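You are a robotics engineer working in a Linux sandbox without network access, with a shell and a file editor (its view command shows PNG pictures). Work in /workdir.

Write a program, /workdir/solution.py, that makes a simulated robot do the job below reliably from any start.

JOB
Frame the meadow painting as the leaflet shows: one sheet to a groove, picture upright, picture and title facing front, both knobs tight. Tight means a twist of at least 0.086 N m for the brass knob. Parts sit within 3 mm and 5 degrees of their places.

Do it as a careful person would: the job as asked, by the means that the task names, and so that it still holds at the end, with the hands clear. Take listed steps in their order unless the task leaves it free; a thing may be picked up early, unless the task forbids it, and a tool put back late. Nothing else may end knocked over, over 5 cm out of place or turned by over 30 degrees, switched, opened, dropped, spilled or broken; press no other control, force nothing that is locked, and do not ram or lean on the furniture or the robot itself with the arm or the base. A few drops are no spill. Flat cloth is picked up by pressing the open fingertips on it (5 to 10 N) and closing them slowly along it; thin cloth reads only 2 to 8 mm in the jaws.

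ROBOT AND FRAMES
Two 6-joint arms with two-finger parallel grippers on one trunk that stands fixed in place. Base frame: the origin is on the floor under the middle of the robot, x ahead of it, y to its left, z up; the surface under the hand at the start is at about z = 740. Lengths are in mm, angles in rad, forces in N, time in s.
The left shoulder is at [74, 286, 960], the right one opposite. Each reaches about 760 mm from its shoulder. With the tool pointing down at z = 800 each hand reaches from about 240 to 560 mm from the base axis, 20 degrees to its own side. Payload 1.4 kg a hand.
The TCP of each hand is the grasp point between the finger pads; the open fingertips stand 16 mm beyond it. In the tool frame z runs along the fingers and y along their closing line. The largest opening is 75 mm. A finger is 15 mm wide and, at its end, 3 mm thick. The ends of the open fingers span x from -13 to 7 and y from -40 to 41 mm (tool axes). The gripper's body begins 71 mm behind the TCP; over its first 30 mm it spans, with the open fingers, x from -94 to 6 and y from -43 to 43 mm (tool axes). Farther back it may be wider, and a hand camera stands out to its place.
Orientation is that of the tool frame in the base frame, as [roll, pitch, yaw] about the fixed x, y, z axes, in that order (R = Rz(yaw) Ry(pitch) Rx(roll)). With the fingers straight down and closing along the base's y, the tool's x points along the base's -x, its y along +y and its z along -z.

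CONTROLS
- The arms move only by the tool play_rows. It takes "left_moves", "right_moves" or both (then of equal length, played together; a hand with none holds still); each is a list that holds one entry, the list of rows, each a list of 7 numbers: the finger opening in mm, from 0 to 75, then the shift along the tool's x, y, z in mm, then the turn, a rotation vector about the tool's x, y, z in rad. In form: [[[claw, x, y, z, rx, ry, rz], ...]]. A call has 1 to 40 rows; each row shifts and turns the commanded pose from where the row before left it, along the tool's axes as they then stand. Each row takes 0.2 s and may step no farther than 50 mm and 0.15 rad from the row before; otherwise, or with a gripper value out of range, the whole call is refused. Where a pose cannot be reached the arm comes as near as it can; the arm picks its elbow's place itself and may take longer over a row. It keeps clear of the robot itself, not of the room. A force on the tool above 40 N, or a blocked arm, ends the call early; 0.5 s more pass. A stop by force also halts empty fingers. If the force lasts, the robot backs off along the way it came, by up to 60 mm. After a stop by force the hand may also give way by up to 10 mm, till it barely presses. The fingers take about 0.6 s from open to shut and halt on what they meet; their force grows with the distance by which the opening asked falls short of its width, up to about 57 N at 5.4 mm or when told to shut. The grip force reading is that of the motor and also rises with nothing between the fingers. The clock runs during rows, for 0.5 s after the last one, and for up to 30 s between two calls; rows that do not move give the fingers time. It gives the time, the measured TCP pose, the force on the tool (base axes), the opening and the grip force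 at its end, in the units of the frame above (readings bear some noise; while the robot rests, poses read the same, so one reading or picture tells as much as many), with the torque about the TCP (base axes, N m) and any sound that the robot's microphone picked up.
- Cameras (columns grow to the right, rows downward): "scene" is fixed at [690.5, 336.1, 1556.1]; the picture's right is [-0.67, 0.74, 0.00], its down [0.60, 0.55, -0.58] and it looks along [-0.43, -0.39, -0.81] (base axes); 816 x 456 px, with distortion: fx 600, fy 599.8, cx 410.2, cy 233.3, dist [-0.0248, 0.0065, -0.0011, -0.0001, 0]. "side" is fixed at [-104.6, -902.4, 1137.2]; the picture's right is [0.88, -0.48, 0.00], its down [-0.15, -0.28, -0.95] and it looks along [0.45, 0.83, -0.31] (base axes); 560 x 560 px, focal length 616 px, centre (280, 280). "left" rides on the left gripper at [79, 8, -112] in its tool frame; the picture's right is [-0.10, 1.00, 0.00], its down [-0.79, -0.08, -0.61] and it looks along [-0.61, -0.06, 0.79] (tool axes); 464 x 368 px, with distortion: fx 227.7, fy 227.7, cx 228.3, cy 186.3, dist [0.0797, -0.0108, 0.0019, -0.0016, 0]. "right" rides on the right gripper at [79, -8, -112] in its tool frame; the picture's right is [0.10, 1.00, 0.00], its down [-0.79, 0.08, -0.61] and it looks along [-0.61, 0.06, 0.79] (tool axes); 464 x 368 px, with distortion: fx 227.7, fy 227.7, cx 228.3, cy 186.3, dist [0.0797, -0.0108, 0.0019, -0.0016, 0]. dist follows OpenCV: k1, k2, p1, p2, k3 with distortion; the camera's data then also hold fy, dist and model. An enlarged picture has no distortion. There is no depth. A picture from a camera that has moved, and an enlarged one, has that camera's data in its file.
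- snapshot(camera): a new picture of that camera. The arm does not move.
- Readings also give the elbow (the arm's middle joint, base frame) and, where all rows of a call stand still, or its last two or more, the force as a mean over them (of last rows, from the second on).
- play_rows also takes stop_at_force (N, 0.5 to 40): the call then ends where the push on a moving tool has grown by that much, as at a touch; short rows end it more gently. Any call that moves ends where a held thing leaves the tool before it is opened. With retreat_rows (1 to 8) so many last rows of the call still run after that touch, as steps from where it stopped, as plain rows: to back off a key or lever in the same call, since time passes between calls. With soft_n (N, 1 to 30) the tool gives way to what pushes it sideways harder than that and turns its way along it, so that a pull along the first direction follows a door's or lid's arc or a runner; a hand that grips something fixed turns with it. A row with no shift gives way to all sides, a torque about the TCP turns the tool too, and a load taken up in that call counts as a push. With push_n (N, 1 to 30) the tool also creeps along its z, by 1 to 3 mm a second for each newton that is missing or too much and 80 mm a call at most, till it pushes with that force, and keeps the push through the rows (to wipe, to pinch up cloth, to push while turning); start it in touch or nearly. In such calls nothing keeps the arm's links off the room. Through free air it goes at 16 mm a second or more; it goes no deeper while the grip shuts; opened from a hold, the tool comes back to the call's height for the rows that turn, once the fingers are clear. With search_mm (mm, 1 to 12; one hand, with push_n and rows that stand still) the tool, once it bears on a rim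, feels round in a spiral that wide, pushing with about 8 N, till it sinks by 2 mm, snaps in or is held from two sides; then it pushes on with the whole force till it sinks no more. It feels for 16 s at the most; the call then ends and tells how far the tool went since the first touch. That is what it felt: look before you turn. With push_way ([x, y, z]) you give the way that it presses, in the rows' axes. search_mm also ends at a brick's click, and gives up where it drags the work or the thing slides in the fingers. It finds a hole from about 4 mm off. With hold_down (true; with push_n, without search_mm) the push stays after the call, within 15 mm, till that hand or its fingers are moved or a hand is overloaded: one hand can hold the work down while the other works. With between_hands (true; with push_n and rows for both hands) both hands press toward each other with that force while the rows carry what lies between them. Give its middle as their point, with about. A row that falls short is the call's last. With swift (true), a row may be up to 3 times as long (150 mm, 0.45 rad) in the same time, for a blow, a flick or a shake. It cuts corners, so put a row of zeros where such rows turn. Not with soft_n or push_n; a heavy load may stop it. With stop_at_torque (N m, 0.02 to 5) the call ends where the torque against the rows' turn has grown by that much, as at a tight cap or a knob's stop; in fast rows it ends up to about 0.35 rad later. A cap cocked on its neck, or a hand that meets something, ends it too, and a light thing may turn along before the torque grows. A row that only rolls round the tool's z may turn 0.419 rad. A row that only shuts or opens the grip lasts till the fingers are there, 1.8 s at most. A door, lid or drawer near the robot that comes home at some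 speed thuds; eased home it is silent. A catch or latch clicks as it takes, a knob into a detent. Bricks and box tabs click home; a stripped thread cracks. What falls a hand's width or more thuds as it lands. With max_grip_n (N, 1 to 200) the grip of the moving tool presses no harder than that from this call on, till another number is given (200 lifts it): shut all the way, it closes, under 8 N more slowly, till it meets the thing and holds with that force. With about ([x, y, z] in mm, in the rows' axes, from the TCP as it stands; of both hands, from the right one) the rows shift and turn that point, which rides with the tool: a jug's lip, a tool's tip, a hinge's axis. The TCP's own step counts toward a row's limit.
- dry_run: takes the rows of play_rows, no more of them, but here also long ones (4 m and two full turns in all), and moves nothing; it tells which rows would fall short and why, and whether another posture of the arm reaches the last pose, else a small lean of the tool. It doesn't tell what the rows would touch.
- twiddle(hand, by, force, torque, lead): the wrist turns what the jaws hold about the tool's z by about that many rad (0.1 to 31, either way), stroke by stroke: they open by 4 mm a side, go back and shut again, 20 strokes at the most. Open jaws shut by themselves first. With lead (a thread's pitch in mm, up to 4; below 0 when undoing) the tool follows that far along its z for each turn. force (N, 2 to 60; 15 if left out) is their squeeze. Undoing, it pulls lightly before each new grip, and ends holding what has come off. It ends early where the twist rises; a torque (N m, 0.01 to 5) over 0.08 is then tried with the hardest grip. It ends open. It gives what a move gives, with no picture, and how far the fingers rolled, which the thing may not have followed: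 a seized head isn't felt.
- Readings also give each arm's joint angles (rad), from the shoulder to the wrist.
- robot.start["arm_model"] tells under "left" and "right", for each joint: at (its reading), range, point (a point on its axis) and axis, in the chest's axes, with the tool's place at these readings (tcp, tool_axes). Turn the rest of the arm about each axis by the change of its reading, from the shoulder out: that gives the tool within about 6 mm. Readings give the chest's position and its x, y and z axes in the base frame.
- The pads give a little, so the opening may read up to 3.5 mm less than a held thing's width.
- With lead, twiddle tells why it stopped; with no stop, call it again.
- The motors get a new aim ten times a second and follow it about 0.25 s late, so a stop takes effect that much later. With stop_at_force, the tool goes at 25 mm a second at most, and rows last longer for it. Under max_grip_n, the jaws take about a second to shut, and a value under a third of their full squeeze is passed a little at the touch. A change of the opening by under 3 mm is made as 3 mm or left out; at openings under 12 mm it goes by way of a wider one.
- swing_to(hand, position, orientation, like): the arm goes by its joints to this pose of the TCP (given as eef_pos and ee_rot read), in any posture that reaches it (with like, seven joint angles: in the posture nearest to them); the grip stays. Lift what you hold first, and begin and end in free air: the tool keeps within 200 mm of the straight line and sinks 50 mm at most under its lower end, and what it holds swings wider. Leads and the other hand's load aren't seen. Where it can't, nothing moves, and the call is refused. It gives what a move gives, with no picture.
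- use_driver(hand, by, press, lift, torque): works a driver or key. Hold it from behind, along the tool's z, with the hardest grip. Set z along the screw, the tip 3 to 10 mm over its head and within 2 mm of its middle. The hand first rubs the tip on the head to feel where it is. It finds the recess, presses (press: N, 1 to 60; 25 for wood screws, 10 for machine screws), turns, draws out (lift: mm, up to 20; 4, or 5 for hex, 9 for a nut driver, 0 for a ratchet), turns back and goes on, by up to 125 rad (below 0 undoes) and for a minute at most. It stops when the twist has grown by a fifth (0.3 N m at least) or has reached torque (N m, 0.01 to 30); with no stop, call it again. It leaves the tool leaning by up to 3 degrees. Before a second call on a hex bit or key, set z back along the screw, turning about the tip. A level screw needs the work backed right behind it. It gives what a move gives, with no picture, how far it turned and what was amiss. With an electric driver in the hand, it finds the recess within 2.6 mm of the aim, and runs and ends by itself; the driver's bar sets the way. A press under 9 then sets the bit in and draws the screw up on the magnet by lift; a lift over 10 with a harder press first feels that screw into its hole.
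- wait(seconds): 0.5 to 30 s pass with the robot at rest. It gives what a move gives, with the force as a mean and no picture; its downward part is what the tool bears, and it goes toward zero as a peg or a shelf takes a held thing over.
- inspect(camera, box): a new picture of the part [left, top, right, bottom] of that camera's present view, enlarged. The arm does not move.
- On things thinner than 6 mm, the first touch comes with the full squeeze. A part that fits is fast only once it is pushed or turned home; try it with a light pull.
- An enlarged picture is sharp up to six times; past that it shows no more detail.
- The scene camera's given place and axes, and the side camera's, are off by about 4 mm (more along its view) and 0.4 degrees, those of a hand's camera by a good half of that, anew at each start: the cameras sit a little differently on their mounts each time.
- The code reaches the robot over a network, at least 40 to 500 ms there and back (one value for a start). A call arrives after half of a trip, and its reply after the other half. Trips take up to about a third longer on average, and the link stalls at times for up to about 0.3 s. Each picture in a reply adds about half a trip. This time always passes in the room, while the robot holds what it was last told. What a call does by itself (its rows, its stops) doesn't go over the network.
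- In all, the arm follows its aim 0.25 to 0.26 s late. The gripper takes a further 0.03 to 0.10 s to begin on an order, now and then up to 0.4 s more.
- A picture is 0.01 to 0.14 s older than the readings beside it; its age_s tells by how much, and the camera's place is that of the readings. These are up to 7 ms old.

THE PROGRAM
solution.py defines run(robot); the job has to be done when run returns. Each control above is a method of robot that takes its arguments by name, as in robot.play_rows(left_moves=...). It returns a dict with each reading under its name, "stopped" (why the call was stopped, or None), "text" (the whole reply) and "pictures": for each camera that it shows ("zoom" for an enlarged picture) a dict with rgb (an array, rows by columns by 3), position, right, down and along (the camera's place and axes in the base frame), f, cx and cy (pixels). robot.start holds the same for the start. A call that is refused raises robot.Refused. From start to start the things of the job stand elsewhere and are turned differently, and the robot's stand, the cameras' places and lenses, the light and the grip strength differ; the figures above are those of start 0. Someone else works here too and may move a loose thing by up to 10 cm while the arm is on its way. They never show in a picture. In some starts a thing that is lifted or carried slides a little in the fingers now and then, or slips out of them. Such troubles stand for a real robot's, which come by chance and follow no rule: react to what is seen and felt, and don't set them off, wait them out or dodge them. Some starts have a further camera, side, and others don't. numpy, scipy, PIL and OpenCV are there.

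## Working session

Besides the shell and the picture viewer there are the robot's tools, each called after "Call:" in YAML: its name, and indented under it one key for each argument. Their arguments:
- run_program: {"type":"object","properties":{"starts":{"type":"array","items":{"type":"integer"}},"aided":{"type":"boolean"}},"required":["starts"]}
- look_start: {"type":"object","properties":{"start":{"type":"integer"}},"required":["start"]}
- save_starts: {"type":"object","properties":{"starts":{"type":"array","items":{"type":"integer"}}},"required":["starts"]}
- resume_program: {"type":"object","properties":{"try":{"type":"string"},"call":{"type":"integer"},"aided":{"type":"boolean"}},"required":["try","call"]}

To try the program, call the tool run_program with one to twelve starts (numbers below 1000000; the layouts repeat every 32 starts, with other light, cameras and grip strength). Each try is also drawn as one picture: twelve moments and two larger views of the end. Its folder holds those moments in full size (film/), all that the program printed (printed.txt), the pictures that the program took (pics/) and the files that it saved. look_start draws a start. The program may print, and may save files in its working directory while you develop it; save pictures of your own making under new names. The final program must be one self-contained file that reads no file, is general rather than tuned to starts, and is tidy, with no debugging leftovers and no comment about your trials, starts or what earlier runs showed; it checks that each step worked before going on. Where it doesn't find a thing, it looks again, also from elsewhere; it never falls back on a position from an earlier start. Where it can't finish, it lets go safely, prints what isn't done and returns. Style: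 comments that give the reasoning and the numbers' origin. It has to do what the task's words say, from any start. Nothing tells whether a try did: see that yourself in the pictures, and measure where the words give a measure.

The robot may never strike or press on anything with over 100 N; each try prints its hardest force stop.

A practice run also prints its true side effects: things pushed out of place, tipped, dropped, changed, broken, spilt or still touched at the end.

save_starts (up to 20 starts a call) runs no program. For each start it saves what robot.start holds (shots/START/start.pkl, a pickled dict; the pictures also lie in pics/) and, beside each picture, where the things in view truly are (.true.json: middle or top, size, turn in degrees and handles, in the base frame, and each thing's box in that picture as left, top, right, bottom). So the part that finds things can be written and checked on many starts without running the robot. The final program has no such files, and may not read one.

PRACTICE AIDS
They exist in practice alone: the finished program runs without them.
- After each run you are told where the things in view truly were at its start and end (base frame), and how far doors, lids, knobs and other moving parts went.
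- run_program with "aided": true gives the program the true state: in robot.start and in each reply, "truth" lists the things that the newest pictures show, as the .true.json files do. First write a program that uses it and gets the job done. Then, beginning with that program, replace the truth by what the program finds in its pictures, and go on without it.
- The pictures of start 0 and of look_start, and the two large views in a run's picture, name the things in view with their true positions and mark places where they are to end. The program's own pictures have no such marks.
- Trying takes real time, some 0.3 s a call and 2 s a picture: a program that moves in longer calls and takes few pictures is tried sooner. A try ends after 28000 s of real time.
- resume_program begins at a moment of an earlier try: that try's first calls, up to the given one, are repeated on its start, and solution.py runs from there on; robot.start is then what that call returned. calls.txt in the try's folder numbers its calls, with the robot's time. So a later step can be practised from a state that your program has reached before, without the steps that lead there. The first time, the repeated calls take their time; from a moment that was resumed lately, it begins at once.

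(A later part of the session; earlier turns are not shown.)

```bash
cd /workdir && cat dev/src/c_wscan.py dev/src/d_kin.py dev/src/e_grasps.py
```

```text
# ---------------------------------------------------------------------------
# Seeking a body that may be anywhere
# ---------------------------------------------------------------------------

SIGHTS = unit(np.random.default_rng(0).standard_normal((400, 3)))  # about 10 degrees apart


@functools.lru_cache(maxsize=None)
def sketches(shape, count=72):
    """For each of the sights, points spread over the edges that show from there, and those edges' directions."""
    random, found = np.random.default_rng(0), []
    for sight in SIGHTS:
        eye = shape.corners.mean(axis=0) + 700 * sight
        edges = shape.outline(eye)
        ways = edges[:, 1] - edges[:, 0]
        ends = np.r_[0, np.linalg.norm(np.cross(ways, sight), axis=1).cumsum()]
        part, edge = np.modf(np.interp(np.linspace(0, ends[-1], 6 * count + 2)[1:-1], ends, np.arange(len(ends))))
        points, ways = edges[edge.astype(int), 0] + part[:, None] * ways[edge.astype(int)], ways[edge.astype(int)]
        shown = np.r_[np.flatnonzero(~shape.hides(points, eye)), 0]
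        pick = random.permutation(shown[np.linspace(0, len(shown) - 1, count, endpoint=False).astype(int)])
        found.append(np.r_[points[pick], unit(ways[pick])])
    return np.array(found, np.float32).reshape(len(SIGHTS), 2, count, 3)


@functools.lru_cache(maxsize=None)
def rests(shape):
    """The poses in which a body lies still on level ground, with its middle over the origin."""
    hull, middle, found = ConvexHull(shape.corners), (shape.corners.min(axis=0) + shape.corners.max(axis=0)) / 2, []
    for plane in np.unique(hull.equations.round(3), axis=0):
        down = unit(plane[:3] + 1e-6)
        pose = frame(rot(unit(np.cross(down, -Z)) * np.arccos(-down[2]))) @ shift(*-middle)
        corners = carry(pose, shape.corners)
        base = corners[corners[:, 2] < corners[:, 2].min() + 0.1, :2]
        # It tips over if its middle is not well above that face, or is high above a small one.
        if ConvexHull(base, qhull_options="QJ").equations[:, 2].max() < 0.2 * corners[:, 2].min():
            found.append(shift(z=-corners[:, 2].min()) @ pose)
    return np.array(found)


def likeness(picture, shape, poses, blur, count=None):
    """For each pose, the share of the body's edges that have one of the picture's within about `blur` mm."""
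    if len(poses) > 4000:
        return np.concatenate([likeness(picture, shape, part, blur, count)
                               for part in np.array_split(poses, len(poses) // 3000 + 1)])
    seen = (inv(picture.pose) @ poses).astype(np.float32)
    middles = carry(seen, [shape.corners.mean(axis=0)])
    sketch = sketches(shape)[((-middles @ seen[:, :3, :3])[:, 0] @ SIGHTS.T).argmax(axis=1), :, :count]
    turned = np.ascontiguousarray(np.moveaxis(sketch @ np.swapaxes(seen[:, None, :3, :3], -1, -2), (1, 3), (0, 1)))
    (x, y, z), (dx, dy, dz) = turned[0] + seen[:, :3, 3].T[..., None], turned[1]
    z = np.maximum(z, 1)
    u, v = (w / z * float(picture.f) + float(middle) for w, middle in zip((x, y), picture.middle))
    width = np.maximum(blur * picture.f / np.maximum(middles[..., 2], 1), 1.2).astype(np.float32)
    return picture.nearness(u, v, np.arctan2(x * dz - z * dx, z * dy - y * dz), width).mean(axis=1)


def scan(pictures, shape, guesses, step, keep=4):
    """The most likely places of a body, best first, from guesses about `step` mm apart. It is kept at their heights."""
    def ranked(poses, *how):
        return poses[np.argsort(-sum(likeness(picture, shape, poses, *how) for picture in pictures))]

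    def busy(picture):
        """Most guesses lie on the bare table, with no edge anywhere near their middles."""
        seen = carry(inv(picture.pose), guesses[:, :3, :3] @ middle + guesses[:, :3, 3])
        u, v = np.clip(picture.pixels(seen) + 1.5, 0, picture.size + 1).astype(int).T
        return picture.distances.min(axis=0)[v, u] < np.minimum((2 + radius / 5) * picture.f / seen[:, 2], 250)

    random, middle = np.random.default_rng(0), shape.corners.mean(axis=0)
    radius = np.linalg.norm(shape.corners - middle, axis=1).max()
    poses = guesses[np.any([busy(picture) for picture in pictures], axis=0)]
    if not len(poses):
        return []
    poses = ranked(poses, 0.7 * step, 20)[:6000]
    for blur, rivals in zip(step * np.array([0.7, 0.5, 0.35, 0.22, 0.14]), (150, 80, 40, 20, keep)):
        poses = ranked(poses, blur)
        # Guesses that are nearly alike count once, so that rival solutions stay alive.
        marks, best = carry(poses, middle + radius * np.eye(3)).reshape(-1, 9), []
        left = np.arange(len(poses))
        while len(left) and len(best) < rivals:
            best.append(poses[left[0]])
            left = left[np.abs(marks[left] - marks[left[0]]).max(axis=1) > 1.5 * step]
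        poses = np.repeat(best, 6000 // len(best), axis=0)
        noise = random.standard_normal((len(poses), 3)) * blur * random.uniform(0, 1.2, (len(poses), 1))
        pivots = carry(poses, [middle])[:, 0]
        turns = rot(noise[:, 2:] * Z / radius * 1.5)
        poses = frame(turns, pivots + noise * (1, 1, 0) - np.einsum("nij,nj->ni", turns, pivots)) @ poses
    return best


# ---------------------------------------------------------------------------
# The arms: where the readings put a hand, and where it truly is
# ---------------------------------------------------------------------------

HANDS = ["left", "right"]
JOINTS = [0, 1, 3, 4, 5, 6]  # the readings list seven joints; the third is a dummy
LEVERS = np.array([450, 450, 350, 220, 180, 120])  # mm that the hand sweeps for a radian of each joint
MASSES = np.array([0, 1.3, 1.0, 0.45, 0.4, 0.8])  # kg of each link; only the pattern of the sag rests on them

# What parts the true hand from its readings, as typical value and spread. The rows: the joints' zero (rad), their
# sag (rad per N m), their play (rad), the place of the arm's base, and the place of the camera on the hand.
FLAWS = np.array([np.zeros(6), np.array([0, 0.04, 0.04, 0.3, 0.5, 0]) * DEG,
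                  np.array([0, 0, 0, 0.18, 0.15, 0.1]) * DEG, [0, 0, 0, 0, -0.9 * DEG, 0], np.zeros(6)])
FLAW_SPREAD = np.array([np.array([1, 1, 1, 2.3, 2.3, 2.5]) * DEG, np.array([0, 0.03, 0.05, 0.12, 0.4, 0]) * DEG,
                        np.array([0, 0, 0, 0.05, 0.1, 0.1]) * DEG, np.diag(spread((8, 4, 3), (0.3, 0.5, 0.1))),
                        np.diag(spread((2, 2, 3.5), 0.25))])


def wrap(angle):
    return (angle + np.pi) % (2 * np.pi) - np.pi


@functools.lru_cache(maxsize=None)
def hand_balls(opening):
    """Balls (x, y, z, radius) that fill the hand; the radii hold a margin that grows away from the fingertips."""
    balls = []
    for z in (14.5, 10, 5, 0, -6, -13, -21, -30, -40, -51, -63):
        far, thick = (np.interp(-z, -FINGER[:, 0], FINGER[:, k]) for k in (1, 2))
        half = thick / 2
        for x in np.linspace(6 - half, far + half, int((6 - far) / (thick + 5)) + 2):
            balls += [(x, side * (opening / 2 + half), z, half + 0.8 + (14.5 - z) / 25) for side in (-1, 1)]
    balls += [(x, y, -78.5, 21) for x in (-82, -57, -32, -7) for y in (-29, -10, 10, 29)] + [(-84, 0, -100, 21)]
    balls += [(-44, 0, z, 36) for z in (-110, -140, -170)] + [(x, 0, -122, 17) for x in (0, 22, 44, 66)]
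    return np.array(balls + [(88, y, -125, 25) for y in (-10, 10)])


class Arm:
    """A turret, three joints in one upright plane, and a yaw and a roll joint whose axes meet."""

    def __init__(self, start, hand):
        model = start["arm_model"][hand]
        chest = frame(np.array(start["chest axes"]).T, start["chest position"])
        self.hand = hand
        self.at, self.range = np.array(model["at"])[JOINTS], np.array(model["range"])[JOINTS]
        self.points = carry(chest, np.array(model["point"])[JOINTS])
        self.axes = unit(np.array(model["axis"])[JOINTS] @ chest[:3, :3].T)
        self.tool = chest @ frame(Rotation.from_matrix(np.array(model["tool_axes"]).T).as_matrix(), model["tcp"])
        self.outward = np.cross(self.axes[1], Z)
        self.wrist = self.points[5] + self.axes[5] * ((self.points[4] - self.points[5]) @ self.axes[5])
        self.screws = frame(np.cross(np.eye(3), self.axes[:, None]), np.cross(self.points, self.axes))
        self.screws[:, 3, 3] = 0
        self.weights = np.r_[(self.points[:4] + self.points[1:5]) / 2, carry(self.tool, [(-44, 0, -166), (-30, 0, -90)])]
        # Balls that fill the links: number of the link, middle, radius.
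        yaw_motor = self.points[4] + 15 * unit(self.points[4] - self.wrist)
        self.limbs = ([(k, self.points[k] + part * (self.points[k + 1] - self.points[k]), 55)
                       for k in (1, 2) for part in (0, 0.25, 0.5, 0.75)] + [(2, self.points[3], 48), (3, yaw_motor, 48)])
        self.flaws = FLAWS
        self.slack = np.eye(4)  # what the last picture showed of the true pose beyond the flaws
        self.aim = self.reading(start)  # the commanded pose, from which the rows count
        self.joints = self.goal = self.inverse(self.aim)[0]  # as read and as last asked for
        self.trim = np.zeros(3)  # added to the command, against the joints' softness and friction
        self.trail = []  # the poses by which the hand came from free air to where it is
        self.ahead = []  # the postures that it is about to pass
        self.eye = inv(self.aim) @ Lens(start["pictures"][hand]).pose
        self.claw = self.opening = min(75, round(start[hand + "_gripper_width"]))  # as commanded and as read

    def reading(self, reply):
        return frame(Rotation.from_euler("xyz", reply[self.hand + "_ee_rot"]).as_matrix(), reply[self.hand + "_eef_pos"])

    def links(self, joints):
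        """How each link has moved from the model's own posture."""
        angle = (joints - self.at)[..., None, None]
        links = np.eye(4) + np.sin(angle) * self.screws + (1 - np.cos(angle)) * (self.screws @ self.screws)
        for k in range(1, 6):
            links[..., k, :, :] = links[..., k - 1, :, :] @ links[..., k, :, :]
        return links

    def forward(self, joints):
        """The tool's pose as it would be read."""
        return self.links(joints)[..., 5, :, :] @ self.tool

    def inverse(self, poses):
        """Joint angles (elbow up) for a stack of poses as read; NaN where a pose is out of reach."""
        moved = np.reshape(poses, (-1, 4, 4)) @ inv(self.tool)
        base, normal, yaw, roll = self.points[0], self.axes[1], self.axes[4], self.axes[5]
        wrist = moved[:, :3, :3] @ self.wrist + moved[:, :3, 3] - base
        swing = np.arctan2(wrist @ normal, wrist @ self.outward)
        back = rot(-swing[:, None] * Z)
        rest = back @ moved[:, :3, :3]

        def flat(vector):  # in the arm's plane, a joint's turn is a product of complex numbers
            return vector @ Z + 1j * (vector @ self.outward)

        straight = np.cross(yaw, normal) * np.sign(np.cross(yaw, normal) @ roll)
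        aside = np.cross(yaw, straight)
        lean_out = np.arcsin(np.clip(rest @ roll @ aside, -1, 1)) - np.arcsin(roll @ aside)
        pitch = np.angle(flat(rest @ roll) / flat(straight))
        upper, lower, palm = (flat(b - a) for a, b in zip(self.points[1:4], [*self.points[2:4], self.wrist]))
        reach = flat(np.einsum("nij,nj->ni", back, wrist)) - flat(self.points[1] - base) - palm * np.exp(1j * pitch)
        cosine = (np.abs(reach) ** 2 - abs(upper) ** 2 - abs(lower) ** 2) / (2 * abs(upper) * abs(lower))
        elbow = np.arccos(np.where(np.abs(cosine) < 1, cosine, np.nan)) - np.angle(lower / upper)
        shoulder = wrap(np.angle(reach) - np.angle(upper + lower * np.exp(1j * np.nan_to_num(elbow))))
        rest = rotvec(rot(-lean_out[:, None] * yaw) @ rot(-pitch[:, None] * normal) @ rest)
        turns = np.c_[swing * np.sign(self.axes[0, 2]), shoulder, elbow, pitch - shoulder - elbow, lean_out,
                      rest @ roll]
        middle = self.range.mean(axis=1)
        return middle + wrap(self.at + turns - middle)

    def room(self, joints):
        """How far (rad) the joints are from their nearest end; below 0 if past it or out of reach."""
        # A straight elbow and a wrist yawed all the way are singular, so these ends count as nearer.
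        low, high = self.range[:, 0] + (0, 0, 0.45, 0, 0.15, 0), self.range[:, 1] - (0, 0, 0, 0, 0.15, 0)
        return np.nan_to_num(np.minimum(joints - low, high - joints).min(axis=-1), nan=-1.0)

    def bend(self, joints, flaws):
        """By how much the true joints differ from their readings."""
        links = self.links(joints)
        points, weights = (np.einsum("...kij,kj->...ki", links[..., :3, :3], p) + links[..., :3, 3]
                           for p in (self.points, self.weights))
        axes = np.einsum("...kij,kj->...ki", links[..., :3, :3], self.axes)
        beyond = np.triu(np.ones((6, 6))) * MASSES
        moments = (beyond @ weights - beyond.sum(axis=1)[:, None] * points) / 1000
        torque = (np.cross(moments, -9.81 * Z) * axes).sum(axis=-1)
        return flaws[0] + flaws[1] * torque + flaws[2] * np.tanh(torque / 0.15)

    def stand(self, flaws):
        base = shift(*self.points[0])
        return base @ twist(flaws[3]) @ inv(base)

    def model(self, joints, flaws):
        """The tool's true pose, if the arm has these flaws."""
        return self.stand(flaws) @ self.forward(joints + self.bend(joints, flaws))

    def pose(self, joints=None):
        return self.slack @ self.model(self.joints if joints is None else joints, self.flaws)

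    def camera(self):
        """The camera's true pose in the tool's frame."""
        return self.eye @ twist(self.flaws[4])

    def solve(self, poses):
        """The joint readings at which the tool truly has these poses."""
        bent = self.inverse(inv(self.slack @ self.stand(self.flaws)) @ poses)
        joints = bent - self.bend(bent, self.flaws)
        return bent - self.bend(joints, self.flaws)

    def balls(self, joints, tool_balls):
        """Middles, for each posture, and radii of the balls on the links and on the tool."""
        links = self.stand(self.flaws) @ self.links(joints + self.bend(joints, self.flaws))
        limbs = np.stack([links[:, k, :3, :3] @ middle + links[:, k, :3, 3] for k, middle, _ in self.limbs], axis=1)
        middles = np.concatenate([limbs, carry(self.slack @ links[:, 5] @ self.tool, tool_balls[:, :3])], axis=1)
        return middles, np.r_[[radius for _, _, radius in self.limbs], tool_balls[:, 3]]


# ---------------------------------------------------------------------------
# How each part may be held, and where it belongs
# ---------------------------------------------------------------------------

class Grasps:
    """Poses of the tool in a part's frame, with the width between the pads and a cost for being awkward."""

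    def __init__(self, tools=(), widths=(), costs=(), fits=()):
        self.tools, self.widths = np.reshape(tools, (-1, 4, 4)), np.reshape(widths, -1)
        self.costs, self.fits = np.reshape(costs, -1), np.reshape(fits, -1).astype(bool)

    def __getitem__(self, pick):
        return Grasps(self.tools[pick], self.widths[pick], self.costs[pick], self.fits[pick])

    def add(self, spots, closing, width, tilts, toward=-Z, cost=0.0, fits=True):
        """The fingertips reach as far as the spots. Flat pads let the tool tilt only about their closing line.

        `fits` tells whether the part can be put in its place from such a hold, or only be carried.
        """
        for spot, sign, tilt in itertools.product(np.array(spots, float), (1, -1), tilts):
            along = rot(closing * tilt * DEG) @ toward
            axes = np.c_[np.cross(sign * closing, along), sign * closing, along]
            pad, tips = axes @ (-2, 0, 9), np.array([(-6, 0, 16), (6, 0, 16)]) @ axes.T
            tool = frame(axes, spot - pad + toward * (pad @ toward - (tips @ toward).max()))
            self.tools, self.widths = np.r_[self.tools, [tool]], np.r_[self.widths, width]
            self.costs = np.r_[self.costs, cost + abs(tilt) / 60 + np.linalg.norm(spot[:2]) / 100]
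            self.fits = np.r_[self.fits, fits]
        return self


TILTS = range(-60, 61, 10)
SHEET_HOLD = 14.0  # so deep the fingers reach over a sheet's upper edge


def post_grasps():
    grasps = Grasps()
    for closing, width, across in ((X, 32, Y), (Y, 20, X)):
        grasps.add([(0, 3, POST_HEIGHT - 26)], closing, width, TILTS, cost=0.3 * closing[1])
        for side, z in itertools.product((-1, 1), (50, 70, 90, 110, 130)):
            grasps.add([(0, 3, z) + 9 * side * across], closing, width, range(-45, 46, 15), side * across, cost=1.0)
    return grasps


def rail_grasps():
    grasps = Grasps().add([(0, y, 7) for y in (-25, 0, 25)], X, 32, range(-40, 41, 10))
    for side in (-1, 1):
        # For a rail on its side: from that side, at an end, where the tenon is not in the way.
        grasps.add([(3 * side, y, 10) for y in (-43, 43)], Z, 20, range(-45, 46, 15), -side * X, fits=False)
        # Askew, by two edges, for a rail that lies out of an upright hand's reach.
        askew = rot(side * 15 * DEG * Y)
        grasps.add([(0, y, 6) for y in (-25, 25)], askew @ X, 34.5, range(-40, 41, 20), askew @ -Z, cost=2, fits=False)
    return grasps.add([(0, y, 16) for y in (-43, 43)], X, 32, range(-45, 46, 15), Z, fits=False)


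def top_grasps():
    grasps = Grasps().add([(0, y, 4) for y in (-45, -22, 0, 22, 45)], X, 32, TILTS)
    for toward, closing, width, depth in ((X, Z, 20, 6), (-X, Z, 20, 6), (Z, X, 32, 6)):
        grasps.add([(0, y, 10) + depth * toward for y in (-45, 45)], closing, width, range(-45, 46, 15), toward, fits=False)
    return grasps


def title_grasps():
    # By its ends; tilted away from the plate's side, the hand would stand in the frame.
    grasps = Grasps().add([(0, 0, 2.5)], Y, 68, range(-70, -34, 5))
    grasps.add([(1, 0, 1)], Y, 68, range(-30, 41, 15), fits=False)
    # Lying on its back, or on its plate.
    grasps.add([(5, 0, 6.5)], Y, 68, range(-30, 31, 15), X, fits=False)
    return grasps.add([(-2, 0, 6.5)], Y, 68, range(-60, 61, 15), rot(120 * DEG * Y) @ -Z, fits=False)


def knob_grasps():
    grasps = Grasps()
    for angle in range(0, 180, 20):
        grasps.add([(0, 0, 2)], rot(Z * angle * DEG) @ X, 18, range(-40, 41, 10))
    return grasps


GRASPS = {
    # One finger goes into a mortise, the other round the foot's end.
    "foot": Grasps().add([(FRAME_X, side * 82.7, -6) for side in (-1, 1)], Y, 24.6, range(-40, 41, 10)),
    "bottom rail": rail_grasps(), "top rail": top_grasps(), "title block": title_grasps(),
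    **dict.fromkeys(POSTS, post_grasps()), **dict.fromkeys(KNOBS, knob_grasps()),
    **dict.fromkeys(SHEETS, Grasps().add([(0, y, SHEET_HEIGHT - SHEET_HOLD) for y in (-42, -22, 0, 22, 42)], X, 2,
                                         range(-80, 81, 10)))}

# Holds on the lower end, which leave all of the upper one to the other hand.
RELAYS = {**dict.fromkeys(POSTS, Grasps().add([(0, 3, 12)], X, 32, range(-60, 61, 30), Z, fits=False)),
          **dict.fromkeys(SHEETS, Grasps().add([(0, 0, SHEET_HOLD + 6)], X, 2, range(-60, 61, 30), Z, fits=False))}
STROKE_HOLDS = [Grasps().add([(0, 0, 2)], X, 18, [tilt])[0] for tilt in sorted(range(-40, 41, 10), key=abs)]
SMALL = KNOBS + ["title block"]  # too small for two hands
BOARD_SPOTS = [(-62, 80, 0), (-50, 20, 0), (0, 30, 0), (-20, -40, 0)]  # on the board, clear of its slots

FLIP = turn(Z, 180)
TOP_Z = POST_HEIGHT + TOP_HEIGHT
# Each part's place in the foot's frame. The first upright and the first knob go to the right.
SEATS = {POSTS[0]: shift(FRAME_X, -POST_Y), POSTS[1]: shift(FRAME_X, POST_Y) @ FLIP, "bottom rail": shift(FRAME_X),
         **{name: shift(FRAME_X + (1.5 - k) * GROOVE_PITCH, 0, RAIL_FLOOR) for k, name in enumerate(SHEETS)},
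         "top rail": shift(FRAME_X, 0, POST_HEIGHT),
         KNOBS[0]: shift(FRAME_X, -POST_Y, TOP_Z), KNOBS[1]: shift(FRAME_X, POST_Y, TOP_Z), "title block": shift(-29)}
# How far a part slides into its seat: the length of the tenon, the groove or the stud.
DEPTHS = {**dict.fromkeys(POSTS, POST_TENON), **dict.fromkeys(SHEETS, POST_HEIGHT - RAIL_FLOOR), "bottom rail": RAIL_TENON,
          "top rail": STUD_HEIGHT, **dict.fromkeys(KNOBS, STUD_HEIGHT - TOP_HEIGHT), "title block": TITLE_TENON}

# The hand does not fit between the uprights, so it leans to the front with the bottom rail, which rolls over
# its front edge into the slot when it is let go.
RAIL_ROLL = 38.0

# The points that have to meet an opening, in the part's frame.
SPOTS = {**dict.fromkeys(POSTS, [(0, 0, -POST_TENON)]), **dict.fromkeys(KNOBS, [(0, 0, 0)]),
         **dict.fromkeys(SHEETS, [(0, y, 0) for y in span(0, SHEET_WIDTH)]), "title block": [(0, 0, -TITLE_TENON)],
         "top rail": [(0, -POST_Y, 0), (0, POST_Y, 0)], "bottom rail": [(0, y, 0) for y in span(0, RAIL_LENGTH)]}
# Where shut fingertips press home the parts that are let go early. Behind its middle, the press also rights the rail.
PRESSES = {"bottom rail": Grasps().add([(5, y, RAIL_FLOOR) for y in (-5, 5)], Y, 0, range(-60, -29, 5)),
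           **dict.fromkeys(SHEETS, Grasps().add([(0, y, SHEET_HEIGHT) for y in (-20, 0, 20)], X, 0, TILTS)
                           .add([(0, 0, SHEET_HEIGHT)], Y, 0, range(-30, 31, 10)))}


def ways(name):
    """Each way into a part's seat, as poses in the foot's frame: from where it waits to where the hand lets go."""
    seat = SEATS[name]
    above = shift(z=DEPTHS[name] + 12) @ seat
    if name in SHEETS:
        # The studs leave a sheet only 5 mm a side, so it waits in front of them. The fingers are thicker than the
        # gap to the next sheet, so they let go early, and the groove guides the sheet the rest of the way.
        return [np.array([shift(-30) @ above, above, shift(z=80) @ seat, shift(z=SHEET_HOLD + 2.5) @ seat])]
    if name in KNOBS:
        return [np.array([above, shift(z=THREAD) @ seat]) @ turn(Z, angle) for angle in range(0, 360, 40)]
    found = np.array([above, blend(above, seat, 0.5), seat])
    if name == "bottom rail":
        rolled = seat @ shift(-18.6, 0, 0.5) @ turn(Y, -RAIL_ROLL) @ shift(16)
        found = np.array([shift(-42, 0, 45) @ rolled, shift(z=45) @ rolled, rolled])
    return [found, found @ FLIP] if name.endswith("rail") else [found]


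def open_width(name, width):
    """The opening on the way to and from a part: 3 mm a side in the foot's mortise, else up to 7.

    A sheet may lean either way in the rack, by 5 mm at its top.
    """
    return np.minimum(width + (7 if name == "foot" else 30 if name in SHEETS else 14), 75)
```

```bash
cd /workdir && cat dev/src/f_bench.py
```

```text
# ---------------------------------------------------------------------------
# What is known of the bench, and planning on it
# ---------------------------------------------------------------------------

BACK_OFF = 32.0  # the hand comes to a part, and leaves it, by this far along its fingers
LIFT = 32.0  # enough to draw any part out of its slot
GOOD = 0.45  # an ease from which on a move has all the room that it needs
BEADS = {name: shape.beads() for name, shape in SHAPES.items()}


class Trouble(Exception):
    """A step did not go as planned."""


class Bench:
    """Each thing's pose is kept in the frame of its holder: the table (None), another thing or a hand."""

    def __init__(self, start):
        self.arms = {hand: Arm(start, hand) for hand in HANDS}
        self.poses, self.holder = {}, {}
        self.lost = set(SHAPES) - set(STORED)  # the things that are not yet, or no longer, known to be at their poses
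        self.random = np.random.default_rng(0)

    @property
    def margin(self):
        """The distance to keep from everything on the way: enough to pass over a part that lies somewhere unknown."""
        return 35.0 if self.lost else 12.0

    def known(self):
        """The things that have a pose and are not in a hand."""
        return [name for name in self.holder if self.chain(name)[0] in self.holder]

    def chain(self, name):
        return [] if name is None else self.chain(self.holder.get(name)) + [name]

    def pose(self, name):
        first, *rest = self.chain(name)
        return (self.arms[first].pose() if first in HANDS else self.poses[first]) @ place(self.poses, rest)

    def put(self, name, pose, holder=None):
        self.poses[name], self.holder[name] = rigid(pose), holder

    def things(self, holder):
        return [name for name in self.holder if self.holder[name] == holder]

    def other(self, arm):
        return self.arms[HANDS[arm.hand == HANDS[0]]]

    # Keeping clear -----------------------------------------------------------

    def tool_balls(self, arm):
        """The balls of the hand and of what it holds."""
        balls = [hand_balls(arm.opening)]
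        for name in self.things(arm.hand):
            balls.append(np.c_[carry(self.poses[name], BEADS[name]), np.zeros(len(BEADS[name]))])
        return np.concatenate(balls)

    def company(self, arm, postures=None):
        """The balls of an arm as it stands and will soon stand, or at these postures, for the other arm to keep off."""
        middles, radii = arm.balls(np.array([arm.joints, *arm.ahead]) if postures is None else postures, self.tool_balls(arm))
        return middles.reshape(-1, 3), np.tile(radii, len(middles))

    def clearance(self, arm, joints, tool_balls, ignore=(), company=None):
        """For each posture, the least distance from the things, from the arm's own links and from the company."""
        if len(joints) > 150:  # in portions, to spare memory
            return np.concatenate([self.clearance(arm, part, tool_balls, ignore, company)
                                   for part in np.array_split(joints, len(joints) // 100 + 1)])
        middles, radii = arm.balls(joints, tool_balls)
        outer, tool = slice(6, None), slice(len(arm.limbs), None)  # the first six balls stay high above the bench
        gaps = [SURROUNDINGS.gap(middles[:, outer]) - radii[outer]]
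        for name in self.known():
            if name not in ignore:
                gaps.append(SHAPES[name].gap(carry(inv(self.pose(name)), middles[:, outer])) - radii[outer])
        gaps += [np.linalg.norm(middles[:, tool] - middles[:, k, None], axis=2) - radii[tool] - radii[k] for k in range(6)]
        if company is not None:
            gaps.append(between(middles, *company) - radii)
        return np.min([gap.min(axis=1) for gap in gaps], axis=0)

    def path(self, arm, goal):
        """Postures from the present one to the goal, with free straight ways between them: a lazy road map."""
        balls, company = self.tool_balls(arm), self.company(self.other(arm))
        ends = np.array([arm.joints, goal])
        tight = self.clearance(arm, ends, balls, company=company)
        if not tight[1] > -1:
            return None

        def free(a, b):
            way = np.linspace(a, b, int(np.linalg.norm((a - b) * LEVERS) / 10) + 3)
            # At its ends the way is closer to things than the margin, and has to draw away from them.
            need = np.minimum((tight - 1.5 + 0.12 * cdist(way * LEVERS, ends * LEVERS)).min(axis=1), self.margin)
            return all((self.clearance(arm, way[k::3], balls, company=company) > need[k::3]).all() for k in (1, 0, 2))

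        if free(*ends):
            return ends
        for count in (150, 400, 1000):
            nodes = np.r_[ends, self.stops(arm, ends, count)]
            nodes = nodes[np.r_[True, True, self.clearance(arm, nodes[2:], balls, company=company) > self.margin]]
            # The power makes short, likely free edges cheaper than long ones.
            lengths, known = cdist(nodes * LEVERS, nodes * LEVERS) ** 1.4, set()
            for _ in range(count):
                before = dijkstra(lengths, indices=0, return_predecessors=True)[1]
                if before[1] < 0:
                    break
                route = [1]
                while route[0] != 0:
                    route.insert(0, before[route[0]])
                for a, b in zip(route, route[1:]):
                    if (a, b) not in known and not free(nodes[a], nodes[b]):
                        lengths[a, b] = lengths[b, a] = 0
                        break
                    known.add((a, b))
                else:
                    for k in range(len(route) - 2, 0, -1):
                        if free(nodes[route[k - 1]], nodes[route[k + 1]]):
                            del route[k]
                    return nodes[route]
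        return None

    def stops(self, arm, ends, count):
        """Postures to pass through: some above and beside the ends, some scattered about the line between them."""
        near = frame(np.tile(np.eye(3), (count, 1, 1)), self.random.normal((0, 0, 50), 40, (count, 3)))
        near = arm.solve(near @ arm.pose(ends)[self.random.integers(2, size=count)])
        wide = ends[0] + self.random.random((2 * count, 1)) * (ends[1] - ends[0])
        wide += self.random.normal(0, 0.45, wide.shape) * self.random.random((2 * count, 1))
        stops = np.r_[near[:count // 3], wide]
        return stops[arm.room(stops) > 0.05][:count]

    # Choosing holds ----------------------------------------------------------

    def ease(self, arm, name, way, grasps):
        """How well each grasp does for a part that goes this way: 1 with room to spare, below 0 not at all.

        At the way's last pose the hand also has to come or leave along its fingers.
        """
        steps = [pose @ grasps.tools for pose in way]
        steps += [steps[-1] @ shift(z=-BACK_OFF * part) for part in (0.5, 1)]
        joints = arm.solve(np.concatenate(steps)).reshape(len(steps), -1, 6)
        ease = np.minimum(arm.room(joints).min(axis=0) / 0.2 - 0.15, 1)
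        for width in np.unique(grasps.widths[ease > 0]):
            pick = (ease > 0) & (grasps.widths == width)
            gap = self.clearance(arm, joints[:, pick].reshape(-1, 6), hand_balls(open_width(name, width)), [name])
            # Fingertips come within two or three millimetres of a top or a neighbour in most holds.
            ease[pick] = np.minimum(ease[pick], 0.5 + gap.reshape(len(steps), -1).min(axis=0) / 2)
        return ease

    def taking(self, arm, name, pose=None, grasps=None):
        pose = self.pose(name) if pose is None else pose
        return self.ease(arm, name, [shift(z=LIFT) @ pose, pose], grasps or GRASPS[name])

    def fitting(self, arm, name, grasps=None):
        """Ease of each grasp (columns) for putting the part in its place by each of its ways (rows)."""
        grasps = grasps or GRASPS[name]
        return np.array([np.where(grasps.fits, self.ease(arm, name, self.pose("foot") @ way, grasps), -1) for way in ways(name)])

    def stroke(self, name):
        """The longest clockwise turn of a knob on its stud: its length in degrees, the arm, the grasp at its start."""
        best, seat = (0, None, None), self.pose("foot") @ SEATS[name]
        for arm, hold in itertools.product(self.arms.values(), STROKE_HOLDS):
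            turned = Grasps(frame(rot(np.arange(0, -360, -10)[:, None] * DEG * Z)) @ hold.tools, *np.tile([hold.widths, [0], [1]], 36))
            free = self.ease(arm, name, [shift(z=THREAD) @ seat, shift(z=1.5) @ seat], turned) > 0.3
            joints = arm.solve(seat @ turned.tools)
            linked = free & np.roll(free, -1) & (np.abs(joints - np.roll(joints, -1, axis=0)).max(axis=1) < 0.5)
            runs = [np.argmin(np.r_[np.roll(linked, -k), False]) for k in range(36)]
            # The holds come with the most upright first; past half a turn, a longer stroke is no reason to lean more.
            best = max(best, (min(10 * max(runs), 180), arm, turned[np.argmax(runs)]), key=lambda plan: plan[0])
        return best

    def best_hold(self, name, pose=None):
        """Ease, arm and grasp with which one hand takes the part and puts it in its place."""
        return self.choose(GRASPS[name], {arm: np.minimum(self.taking(arm, name, pose), self.fitting(arm, name).max(axis=0))
                                          for arm in self.arms.values()})

    def choose(self, grasps, eases):
        arm = max(eases, key=lambda arm: merit(eases[arm], grasps).max())
        best = merit(eases[arm], grasps).argmax()
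        return eases[arm][best], arm, grasps[best]

    def meeting(self, name, giver, holds, eases, gap=8.0, relay=False):
        """Plan a hand-over from one of these holds: its ease, the hold, the other hand's grasp, the part's pose.

        In a relay the other hand only keeps the part till the first one takes it back with a better grasp.
        """
        taker, grasps, best = self.other(giver), (RELAYS if relay else GRASPS)[name], (-1, None, None, None)
        fitting = np.full(len(grasps.tools), self.fitting(giver, name).max()) if relay else self.fitting(taker, name).max(axis=0)
        # The best pairs are much alike; some chance in the order brings different ones to the fore.
        pairs = np.add.outer(merit(eases, holds), merit(fitting, grasps))
        pairs += self.random.normal(0, 0.04, pairs.shape)
        order = zip(*np.unravel_index(np.argsort(-pairs, axis=None), pairs.shape))
        apart_enough = ((a, b) for a, b in order if min(eases[a], fitting[b]) > 0 and hands_gap(name, holds[a], grasps[b]) > gap)
        for a, b in itertools.islice(apart_enough, 30):
            if min(eases[a], fitting[b]) > best[0]:
                ease, pose = self.mid_air(name, giver, holds[a], grasps[b])
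                best = max(best, (min(ease, eases[a], fitting[b]), holds[a], grasps[b], pose), key=lambda plan: plan[0])
            if best[0] > GOOD:
                break
        return best

    def mid_air(self, name, giver, hold, grasp, count=2000):
        """Ease and pose of a place for the part, between the arms and above the things, where both holds are in reach."""
        taker, middle = self.other(giver), (hold.tools[0, :3, 3] + grasp.tools[0, :3, 3]) / 2
        low, high = (270, -130, 960), (450, 130, 1130)
        turns, spots = Rotation.random(count, random_state=self.random).as_matrix(), self.random.uniform(low, high, (count, 3))
        for scatter in (0.25, 0.12, None):
            poses = frame(turns, spots - turns @ middle)
            joints = [np.array([arm.solve(poses @ held.tools[0] @ shift(z=-back)) for back in (0, BACK_OFF)])
                      for arm, held in ((giver, hold), (taker, grasp))]
            room = np.minimum(giver.room(joints[0]), taker.room(joints[1])).min(axis=0)
            if scatter is None or np.sort(room)[-15] > 0.2:
                break
            best = np.repeat(np.argsort(-room)[:40], count // 40)
            turns = rot(self.random.normal(0, scatter, (count, 3))) @ turns[best]
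            spots = np.clip(spots[best] + self.random.normal(0, 150 * scatter, (count, 3)), low, high)
        beads = np.c_[carry(inv(hold.tools[0]), BEADS[name]), np.zeros(len(BEADS[name]))]
        wide = [hand_balls(open_width(name, held.widths[0])) for held in (hold, grasp)]
        for k in np.argsort(-room)[np.arange(25) ** 2 // 3 + np.arange(25)]:
            if room[k] < 0.05:
                break
            limbs, radii = giver.balls(joints[0][:1, k], wide[0][:0])
            theirs, sizes = taker.balls(joints[1][:1, k], wide[1][:0])
            gaps = [self.clearance(giver, joints[0][:, k], np.r_[wide[0], beads], [name], (theirs[0], sizes)),
                    self.clearance(taker, joints[1][:, k], wide[1], [name], (limbs[0], radii))]
            if np.min(gaps) > 20:
                return room[k] / 0.2 - 0.15, poses[k]
        return -1, None

    def stopover(self, name, arm, holds, eases):
        """Plan to stand the part somewhere so that it can be taken anew: ease, the hold, the part's pose."""
        known = [carry(self.pose(base), SHAPES[base].corners)[:, :2] for base in ("foot", "board", "rack")]
        # Only the table round these three is known to be there.
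        rim, best, later = ConvexHull(np.concatenate(known)).equations, (-1, None, None), self.finished(name)
        spots = self.random.uniform(self.pose("foot")[:2, 3] - 400, self.pose("foot")[:2, 3] + 400, (1200, 2))
        spots = [(x, y, TABLE_Z) for x, y in spots[(spots @ rim[:, :2].T + rim[:, 2]).max(axis=1) < 35]]
        spots += [tuple(spot) for spot in carry(self.pose("board"), BOARD_SPOTS)] * 10
        for x, y, z in self.random.permutation(spots):
            pose = level(x, y, z + (DEPTHS[name] if name in SLOTS else 0), self.random.uniform(-180, 180))
            beads = carry(shift(z=12) @ pose, BEADS[name])
            if min(SHAPES[thing].gap(carry(inv(self.pose(thing)), beads)).min() for thing in self.known() if thing != name) < 10:
                continue
            setting = np.minimum(eases, self.taking(arm, name, pose, holds))
            pick = merit(setting, holds).argmax()
            if setting[pick] > max(best[0], 0):
                best = max(best, (min(setting[pick], later.best_hold(name, pose)[0]), holds[pick], pose), key=lambda plan: plan[0])
                if best[0] > GOOD:
                    break
        return best

    def finished(self, name):
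        """The bench as it will be when it is this part's turn."""
        later = copy.copy(self)
        later.poses, later.holder = dict(self.poses), dict(self.holder)
        for part in itertools.takewhile(name.__ne__, SEATS):
            later.put(part, SEATS[part], "foot")
        return later

    def first_hold(self, name):
        """Ease, arm and grasp to take a part with: straight to its place if that is easy, else by way of a change of grip."""
        plans = [self.best_hold(name)]
        taking = {arm: self.taking(arm, name) for arm in self.arms.values()}
        changes = [self.meeting, functools.partial(self.meeting, relay=True) if name in RELAYS else self.stopover]
        for change in changes[name in SMALL:]:
            for arm in sorted(taking, key=lambda arm: -taking[arm].max()):
                if max(plan[0] for plan in plans) < GOOD and taking[arm].max() > 0:
                    ease, hold = change(name, arm, GRASPS[name], taking[arm])[:2]
                    # A change of grip is a risk of its own.
                    plans.append((ease - 0.15 * (ease < GOOD), arm, hold))
        return max(plans, key=lambda plan: plan[0])

    # Choosing where to look from ---------------------------------------------

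    def lookouts(self, arm, target, distances, count=5000):
        """Free postures, with the camera's pose, at which the target shows above the fingers in the picture."""
        draw = self.random.uniform
        up, around = np.arcsin(draw(0.3, 1, count)), draw(0, 2 * np.pi, count)
        sight = -np.c_[np.cos(up) * np.cos(around), np.cos(up) * np.sin(around), np.sin(up)]
        ray = unit(np.c_[draw(-0.3, 0.3, count), draw(-0.45, -0.25, count), np.ones(count)])
        onto = unit(np.cross(ray, sight)) * np.arccos((ray * sight).sum(axis=1))[:, None]
        eyes = target - sight * draw(*distances, (count, 1))
        cameras = frame(rot(sight * draw(-np.pi, np.pi, (count, 1))) @ rot(onto), eyes)
        joints = arm.solve(cameras @ inv(arm.camera()))
        keep = arm.room(joints) > 0.08
        gaps = self.clearance(arm, joints[keep], self.tool_balls(arm), company=self.company(self.other(arm)))
        keep[keep] = gaps > self.margin + 8
        return joints[keep], cameras[keep]


def between(points, middles, radii):
    """Distance of each point from the nearest of these balls."""
    gaps = np.full(points.shape[:-1], np.inf)
    for size in np.unique(np.ceil(radii / 3)):
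        pick = np.ceil(radii / 3) == size
        gaps = np.minimum(gaps, cKDTree(middles[pick]).query(points, distance_upper_bound=200)[0] - radii[pick].max())
    return gaps


def merit(eases, grasps):
    return np.minimum(eases, 0.7) - 0.12 * grasps.costs - 10 * (eases <= 0)


def hands_gap(name, hold, grasp):
    """Distance between two hands on one part, also while one of them comes or leaves with its fingers open."""
    balls = [hand_balls(open_width(name, held.widths[0])) for held in (hold, grasp)]
    gaps = []
    for backs in ((0, 0), (0, BACK_OFF), (BACK_OFF, 0)):
        a, b = (carry(held.tools[0] @ shift(z=-back), its[:, :3]) for held, back, its in zip((hold, grasp), backs, balls))
        gaps.append((cdist(a, b) - balls[0][:, 3:] - balls[1][:, 3]).min())
        if gaps[-1] < 0:
            break
    return min(gaps)
```

```bash
cd /workdir && cat dev/src/g_worker.py
```

```text
# ---------------------------------------------------------------------------
# Moving and looking
# ---------------------------------------------------------------------------

HAND_DOUBT = spread(1.5, 0.3)  # what the fitted flaws leave of a hand's error
FIXED_DOUBT = spread(2, 0.1)  # and what is left of a fixed camera's, once it is set right
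DOWN = turn(Y, 180)
PARKED = {"left": shift(235, 400, 1015) @ DOWN, "right": shift(235, -430, 1015) @ DOWN}


def lying(mm, degrees):
    """The doubt about a thing that stands on the table."""
    return spread((mm, mm, 0), (0, 0, degrees))


class Worker(Bench):
    """The bench together with the robot that works on it."""

    def __init__(self, robot):
        super().__init__(robot.start)
        self.robot, self.reply = robot, robot.start
        self.lenses = {camera: Lens(data) for camera, data in robot.start["pictures"].items()}
        self.fixed = [camera for camera in self.lenses if camera not in HANDS]
        self.grasp = {}  # with which each part was last taken

    def note(self, reply):
        self.reply = reply
        for hand, arm in self.arms.items():
            arm.joints, arm.opening = arm.inverse(arm.reading(reply))[0], round(reply[hand + "_gripper_width"])

    def play(self, arm, aims, **limits):
        """Command these poses, a row each."""
        for first in range(0, len(aims), 40):
            rows = []
            for aim in aims[first:first + 40]:
                # The robot rounds a row to 0.1 mm and 0.01 degrees; counting on from that keeps it from adding up.
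                step = untwist(inv(arm.aim) @ aim)
                rows.append([float(arm.claw), *step[:3].round(1).tolist(), *((step[3:] / DEG).round(2) * DEG).tolist()])
                arm.aim = arm.aim @ twist(np.array(rows[-1][1:]))
            self.note(self.robot.play_rows(**{arm.hand + "_moves": [rows]}, **limits))
            stopped = self.reply["stopped"] or apart(arm.aim, arm.reading(self.reply))[0] > 30 and "it fell short"
            if stopped:
                arm.aim, arm.goal, arm.trim = arm.reading(self.reply), arm.joints, np.zeros(3)
            for each in self.arms.values():
                for name in self.things(each.hand):
                    if each.claw == 0 and not self.grips(each, self.grasp[name]):
                        self.put(name, shift(*self.pose(name)[:2, 3], TABLE_Z) @ rests(SHAPES[name])[0])
                        self.lost.add(name)
                        raise Trouble(f"the {name} slipped out of the {each.hand} hand")
            if stopped:
                raise Trouble(f"the {arm.hand} hand was stopped: {stopped}")

    def grips(self, arm, grasp):
        """Whether the opening suits this grasp. The pads give by up to 3.5 mm, on a sheet by 1 mm."""
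        return max(grasp.widths[0] - 4.5, 0.5) < self.reply[arm.hand + "_gripper_width"] < grasp.widths[0] + 2.5

    def follow(self, arm, postures, stride=32.0, **limits):
        """Go through the postures in rows of `stride` mm at most, and of 0.13 rad, which is near the limit."""
        way = [arm.inverse(arm.aim)[0]]
        for posture in postures:
            fine = arm.forward(np.linspace(way[-1], posture, 9))
            steps = untwist(inv(fine[:-1]) @ fine[1:]) * 8
            rows = max(np.linalg.norm(steps[:, :3], axis=1).max() / stride,
                       np.linalg.norm(steps[:, 3:], axis=1).max() / min(0.13, stride / 100))
            way += list(np.linspace(way[-1], posture, int(rows) + 2)[1:])
        self.play(arm, arm.forward(np.array(way[1:])), **limits)

    def glide(self, arm, *poses, stride=10.0, **limits):
        """Take the tool along straight lines through these true poses."""
        way = [arm.pose(arm.goal)]
        for pose in poses:
            far, angle = apart(way[-1], pose)
            count = int(max(far / stride, angle / 5)) + 1
            way += [blend(way[-1], pose, (k + 1) / count) for k in range(count)]
        postures = arm.solve(shift(*arm.trim) @ np.array(way[1:]))
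        if arm.room(postures).min() < -0.02:
            raise Trouble(f"the {arm.hand} hand cannot reach there")
        arm.goal = arm.solve(poses[-1])[0]
        self.follow(arm, postures, 1.5 * stride, **limits)
        for pose in poses:
            loop = [k for k, old in enumerate(arm.trail) if max(apart(old, pose)) < 2]
            arm.trail = arm.trail[:loop[0] + 1] if loop else arm.trail + [pose]

    def retreat(self, arm):
        """Back out by the way that the hand came in."""
        if arm.claw == 0 and arm.opening > 0 and not self.things(arm.hand):
            self.set_claw(arm, min(arm.opening + 8, 75))
        trail, arm.trail, arm.ahead, arm.goal, arm.trim = arm.trail[::-1], [], [], arm.joints, np.zeros(3)
        self.glide(arm, arm.pose(), *trail, stride=5)

    def settle(self, arm, pose, tolerance, point=(0, 0, 0), run_up=(), rounds=5):
        """Glide to the pose and trim the command till the readings put that point of the tool where it belongs.

        Friction holds the joints back by up to 2 mm against the way they go, so a run-up in the direction of the
        move that follows makes the trim hold good for that move.
        """
        miss = np.zeros(3)
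        for _ in range(rounds):
            # The joints stick and slip by about a millimetre, so the whole miss would overshoot.
            arm.trim = np.clip(arm.trim + 0.7 * miss, -10, 10)
            self.glide(arm, *run_up, pose, stride=4)
            miss = carry(pose, point) - carry(arm.pose(), point)
            if np.linalg.norm(miss * (1, 1, 0.5)) < tolerance:  # height matters least
                return
            if np.linalg.norm(miss + arm.trim) > 13:
                raise Trouble(f"something is in the way of the {arm.hand} hand")

    def relax(self, arm):
        """Command the hand to where it is, so that it no longer presses."""
        arm.trim = np.zeros(3)
        self.glide(arm, arm.pose(), stride=4)

    def go(self, arm, posture):
        """Go to a posture round all things, if there is a way."""
        route = self.path(arm, posture)
        if route is not None:
            arm.slack, arm.trim, arm.goal, arm.trail, arm.ahead = np.eye(4), np.zeros(3), posture, [], []
            # The arm trails its command and would cut corners, so it rests for a row at each.
            self.follow(arm, np.repeat(route[1:], 2, axis=0))
            arm.trail = [arm.pose(posture)]
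        return route is not None

    def park(self, arm):
        home = arm.inverse(PARKED[arm.hand])[0]
        return np.abs(home - arm.joints).max() < 0.05 or self.go(arm, home)

    def travel(self, arm, posture):
        """Go to a posture. The other hand is sent home if it is in the way."""
        if not (self.go(arm, posture) or (self.park(self.other(arm)) and self.go(arm, posture))):
            raise Trouble(f"no free way for the {arm.hand} hand")

    def make_way(self, arm, tools):
        """Send the other hand home if it is near any of these poses of the tool."""
        other = self.other(arm)
        postures = arm.solve(np.array(tools))
        if arm.room(postures).min() < 0:
            raise Trouble(f"the {arm.hand} hand cannot reach there")
        middles, radii = self.company(arm, postures)
        if (between(middles, *self.company(other)) - radii).min() < 25:
            self.park(other)

    def set_claw(self, arm, opening, rows=4, **limits):
        arm.claw = opening
        self.play(arm, np.array([arm.aim] * rows), **limits)

    # Looking -----------------------------------------------------------------

    def lens(self, camera):
        arm = self.arms.get(camera)
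        return self.lenses[camera].at(arm.pose() @ arm.camera()) if arm else self.lenses[camera]

    def picture(self, camera, focus=None):
        """A new picture with its true pose, enlarged on the points of the focus if they fill little of it."""
        lens = self.lens(camera)
        pixels = np.array([(0, 0), lens.size]) if focus is None else lens.pixels(carry(inv(lens.pose), focus))
        low, high = np.clip(pixels.min(axis=0) - 8, 0, lens.size), np.clip(pixels.max(axis=0) + 8, 0, lens.size)
        # Past four times, the edges are wider than the fit's reach.
        half = lens.size * np.clip(((high - low) / lens.size).max(), 0.25, 1) / 2
        middle = np.clip((low + high) / 2, half, lens.size - half)
        if half[0] < 0.42 * lens.size[0]:
            box = [int(edge) for edge in (*(middle - half), *(middle + half))]
            picture = Picture(self.robot.inspect(camera=camera, box=box)["pictures"]["zoom"])
        else:
            picture = Picture(self.robot.snapshot(camera=camera)["pictures"][camera])
        if camera in HANDS:
            # The arm creeps on after a move; the picture's own place is the newest reading.
            arm = self.arms[camera]
            arm.joints = arm.inverse(picture.pose @ inv(arm.eye))[0]
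        picture.pose = self.lens(camera).pose
        return picture

    def view(self, camera, lens, names, eye=None):
        """The view of these things through a lens. Unless its chain is given, a hand's camera rides on the hand."""
        eye = eye or ([camera, self.arms[camera].camera()] if camera in HANDS else [lens.pose, camera])
        screens = [(SHAPES[name], self.chain(name)) for name in self.holder if name not in names]
        for hand, arm in self.arms.items():
            if hand == camera:
                screens.append((hand_shape(arm.opening), eye + [inv(arm.camera())]))
            else:
                middles, radii = arm.balls(arm.joints[None], hand_balls(arm.opening)[-6:])
                screens.append((Balls(middles[0], radii), []))
                screens.append((hand_shape(arm.opening), [hand if self.things(hand) else arm.pose()]))
        return View(lens, eye, {name: (SHAPES[name], self.chain(name)) for name in names}, screens)

    def all_poses(self):
        return {**self.poses, **{hand: arm.pose() for hand, arm in self.arms.items()}}

    def match(self, views, doubts):
        """Fit the views' bodies, of which the first is the one that matters most."""
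        eyes = {link: FIXED_DOUBT if link in self.fixed else HAND_DOUBT
                for view in views for link in view.camera if isinstance(link, str)}
        poses, doubts = {**dict.fromkeys(eyes, np.eye(4)), **self.all_poses()}, {**eyes, **doubts}
        name, *around = views[0].bodies
        fit = Fit(poses, doubts, views).solve(name)
        if fit.support(name) > 0.72 and not fit.misses(*around):
            return fit
        # Things slip and get pushed, so they are also sought farther off; that needs clearly better evidence.
        wider = Fit(poses, {thing: (5 if thing == name else 2.5) * doubt for thing, doubt in doubts.items()}, views)
        return wider if wider.solve(name).score() > fit.score() + 8 else fit

    def believe(self, fit):
        """Take over the fitted poses, unless the first body, or the others as a whole, are not there."""
        missing = [names[0] for names in (fit.bodies[:1], fit.bodies[1:]) if fit.misses(*names)]
        if missing:
            self.lost |= {name for name in missing if self.holder[name] not in HANDS}
            raise Trouble(f"the {missing[-1]} is not where it should be")
        for name in fit.free:
            if name in HANDS:
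                arm = self.arms[name]
                arm.slack = rigid(fit[name] @ inv(fit.prior[name]) @ arm.slack)
            elif name in self.poses:
                self.poses[name] = fit[name]

    def look(self, cameras, doubts, focus=None, beside=()):
        """Correct the doubted things' poses by those cameras that show the first of them, or else by the fixed ones."""
        names = list(dict.fromkeys([*doubts, *beside]))

        def shows(camera):
            view = self.view(camera, self.lens(camera), names[:1], [self.lens(camera).pose])
            view.trace(self.all_poses(), 2)
            return len(view.seen) >= 15

        cameras = list(filter(shows, cameras)) or list(filter(shows, self.fixed))
        if cameras:
            self.believe(self.match([self.view(camera, self.picture(camera, focus), names) for camera in cameras], doubts))

    def watch(self, arm, target, cost):
        """Take the arm's camera to look at the target from where the cost, a function of its lens, is low."""
        joints, cameras = self.lookouts(arm, target, (170, 400))
        costs = np.linalg.norm((joints - arm.joints) * LEVERS, axis=1) / 4000
        costs += np.linalg.norm(target - cameras[:, :3, 3], axis=1) / 400
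        pick = np.argsort(costs + self.random.random(len(costs)))[:90]
        costs = costs[pick] + [cost(self.lenses[arm.hand].at(cameras[k])) for k in pick]
        return any(self.go(arm, joints[k]) for k in pick[np.argsort(costs)][:5])

    # Finding the arms' flaws -------------------------------------------------

    def survey(self, views=9):
        """Look at the three large things from postures that differ as much as they can, and fit the flaws to that."""
        bases, sightings = ("foot", "board", "rack"), []
        for arm in self.arms.values():
            choice = np.concatenate([self.lookouts(arm, self.pose(base)[:3, 3], (210, 380))[0] for base in bases])
            been = [arm.joints]
            while len(been) <= views and len(choice):
                novelty = cdist(choice, been).min(axis=1)
                # The first looks stay close to home, while little is known.
                pick = novelty.argmin() if len(been) == 1 else np.argsort(-novelty)[len(choice) // (4 * len(been))]
                posture, choice = choice[pick], np.delete(choice, pick, axis=0)
                if not self.go(arm, posture):
                    continue
                been.append(posture)
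                sightings += self.sight(arm, bases, spread(9, 3) if sum(s[0] is arm for s in sightings) < 6 else spread(3, 1))
                self.fit_flaws(bases, sightings)
            self.park(arm)
            if sum(s[0] is arm for s in sightings) < 6:
                raise Trouble(f"the {arm.hand} camera did not recognise the bench")

    def family(self, base):
        """A thing and the parts on it that show firm edges; the sheets lean in their slots."""
        return [base] + [name for name in self.things(base) if name not in SHEETS]

    def sight(self, arm, bases, doubt):
        """For each large thing in a new picture: arm, joints, its name, the camera's pose from it, and that pose's weight."""
        picture, sightings = self.picture(arm.hand), []
        view = self.view(arm.hand, picture, [name for base in bases for name in self.family(base)])
        whole = Fit(self.all_poses(), {arm.hand: doubt, **dict.fromkeys(bases, lying(2, 0.7))}, [view]).solve()
        for base in bases:
            views = [self.view(arm.hand, picture, self.family(base))]
            fit = Fit(whole.poses(), {arm.hand: spread(5, 1.5)}, views).refine(views, self.family(base))
            if sum(fit.count.values()) > 45 and fit.support(base) > 0.4:
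                covariance = fit.root(arm.hand) @ fit.root(arm.hand).T + spread(0.3, 0.07) ** 2
                sightings.append((arm, arm.joints, base, inv(fit[base]) @ fit[arm.hand] @ arm.camera(),
                                  np.linalg.inv(np.linalg.cholesky(covariance))))
        return sightings

    def fit_flaws(self, bases, sightings):
        """Least squares on both arms' flaws and the places of the large things."""
        if not sightings:
            return
        size, loose = FLAWS.size, lying(8, 3)[:, [0, 1, 5]]

        def unpack(z):
            flaws = {hand: FLAWS + FLAW_SPREAD * z[k * size:(k + 1) * size].reshape(FLAWS.shape) for k, hand in enumerate(HANDS)}
            return flaws, {base: self.poses[base] @ twist(loose @ part) for base, part in zip(bases, z[2 * size:].reshape(-1, 3))}

        def misses(z):
            (flaws, poses), found = unpack(z), [z]
            for hand, arm in self.arms.items():
                mine = [s[1:] for s in sightings if s[0] is arm]
                if mine:
                    joints, names, cameras, weights = zip(*mine)
                    seen = np.array([poses[name] for name in names]) @ np.array(cameras) @ inv(arm.eye @ twist(flaws[hand][4]))
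                    miss = np.einsum("nij,nj->ni", weights, untwist(inv(seen) @ arm.model(np.array(joints), flaws[hand])))
                    # A wrong sighting, or one of a thing that was moved, loses its say.
                    found.append((miss / (1 + (miss ** 2).sum(axis=1, keepdims=True) / 15) ** 0.35).ravel())
            return np.concatenate(found)

        known = [np.divide(arm.flaws - FLAWS, FLAW_SPREAD, out=np.zeros_like(FLAWS), where=FLAW_SPREAD > 0) for arm in self.arms.values()]
        flaws, poses = unpack(least_squares(misses, np.r_[np.ravel(known), np.zeros(3 * len(bases))], max_nfev=12).x)
        self.poses.update(poses)
        for hand, arm in self.arms.items():
            arm.flaws = flaws[hand]
```

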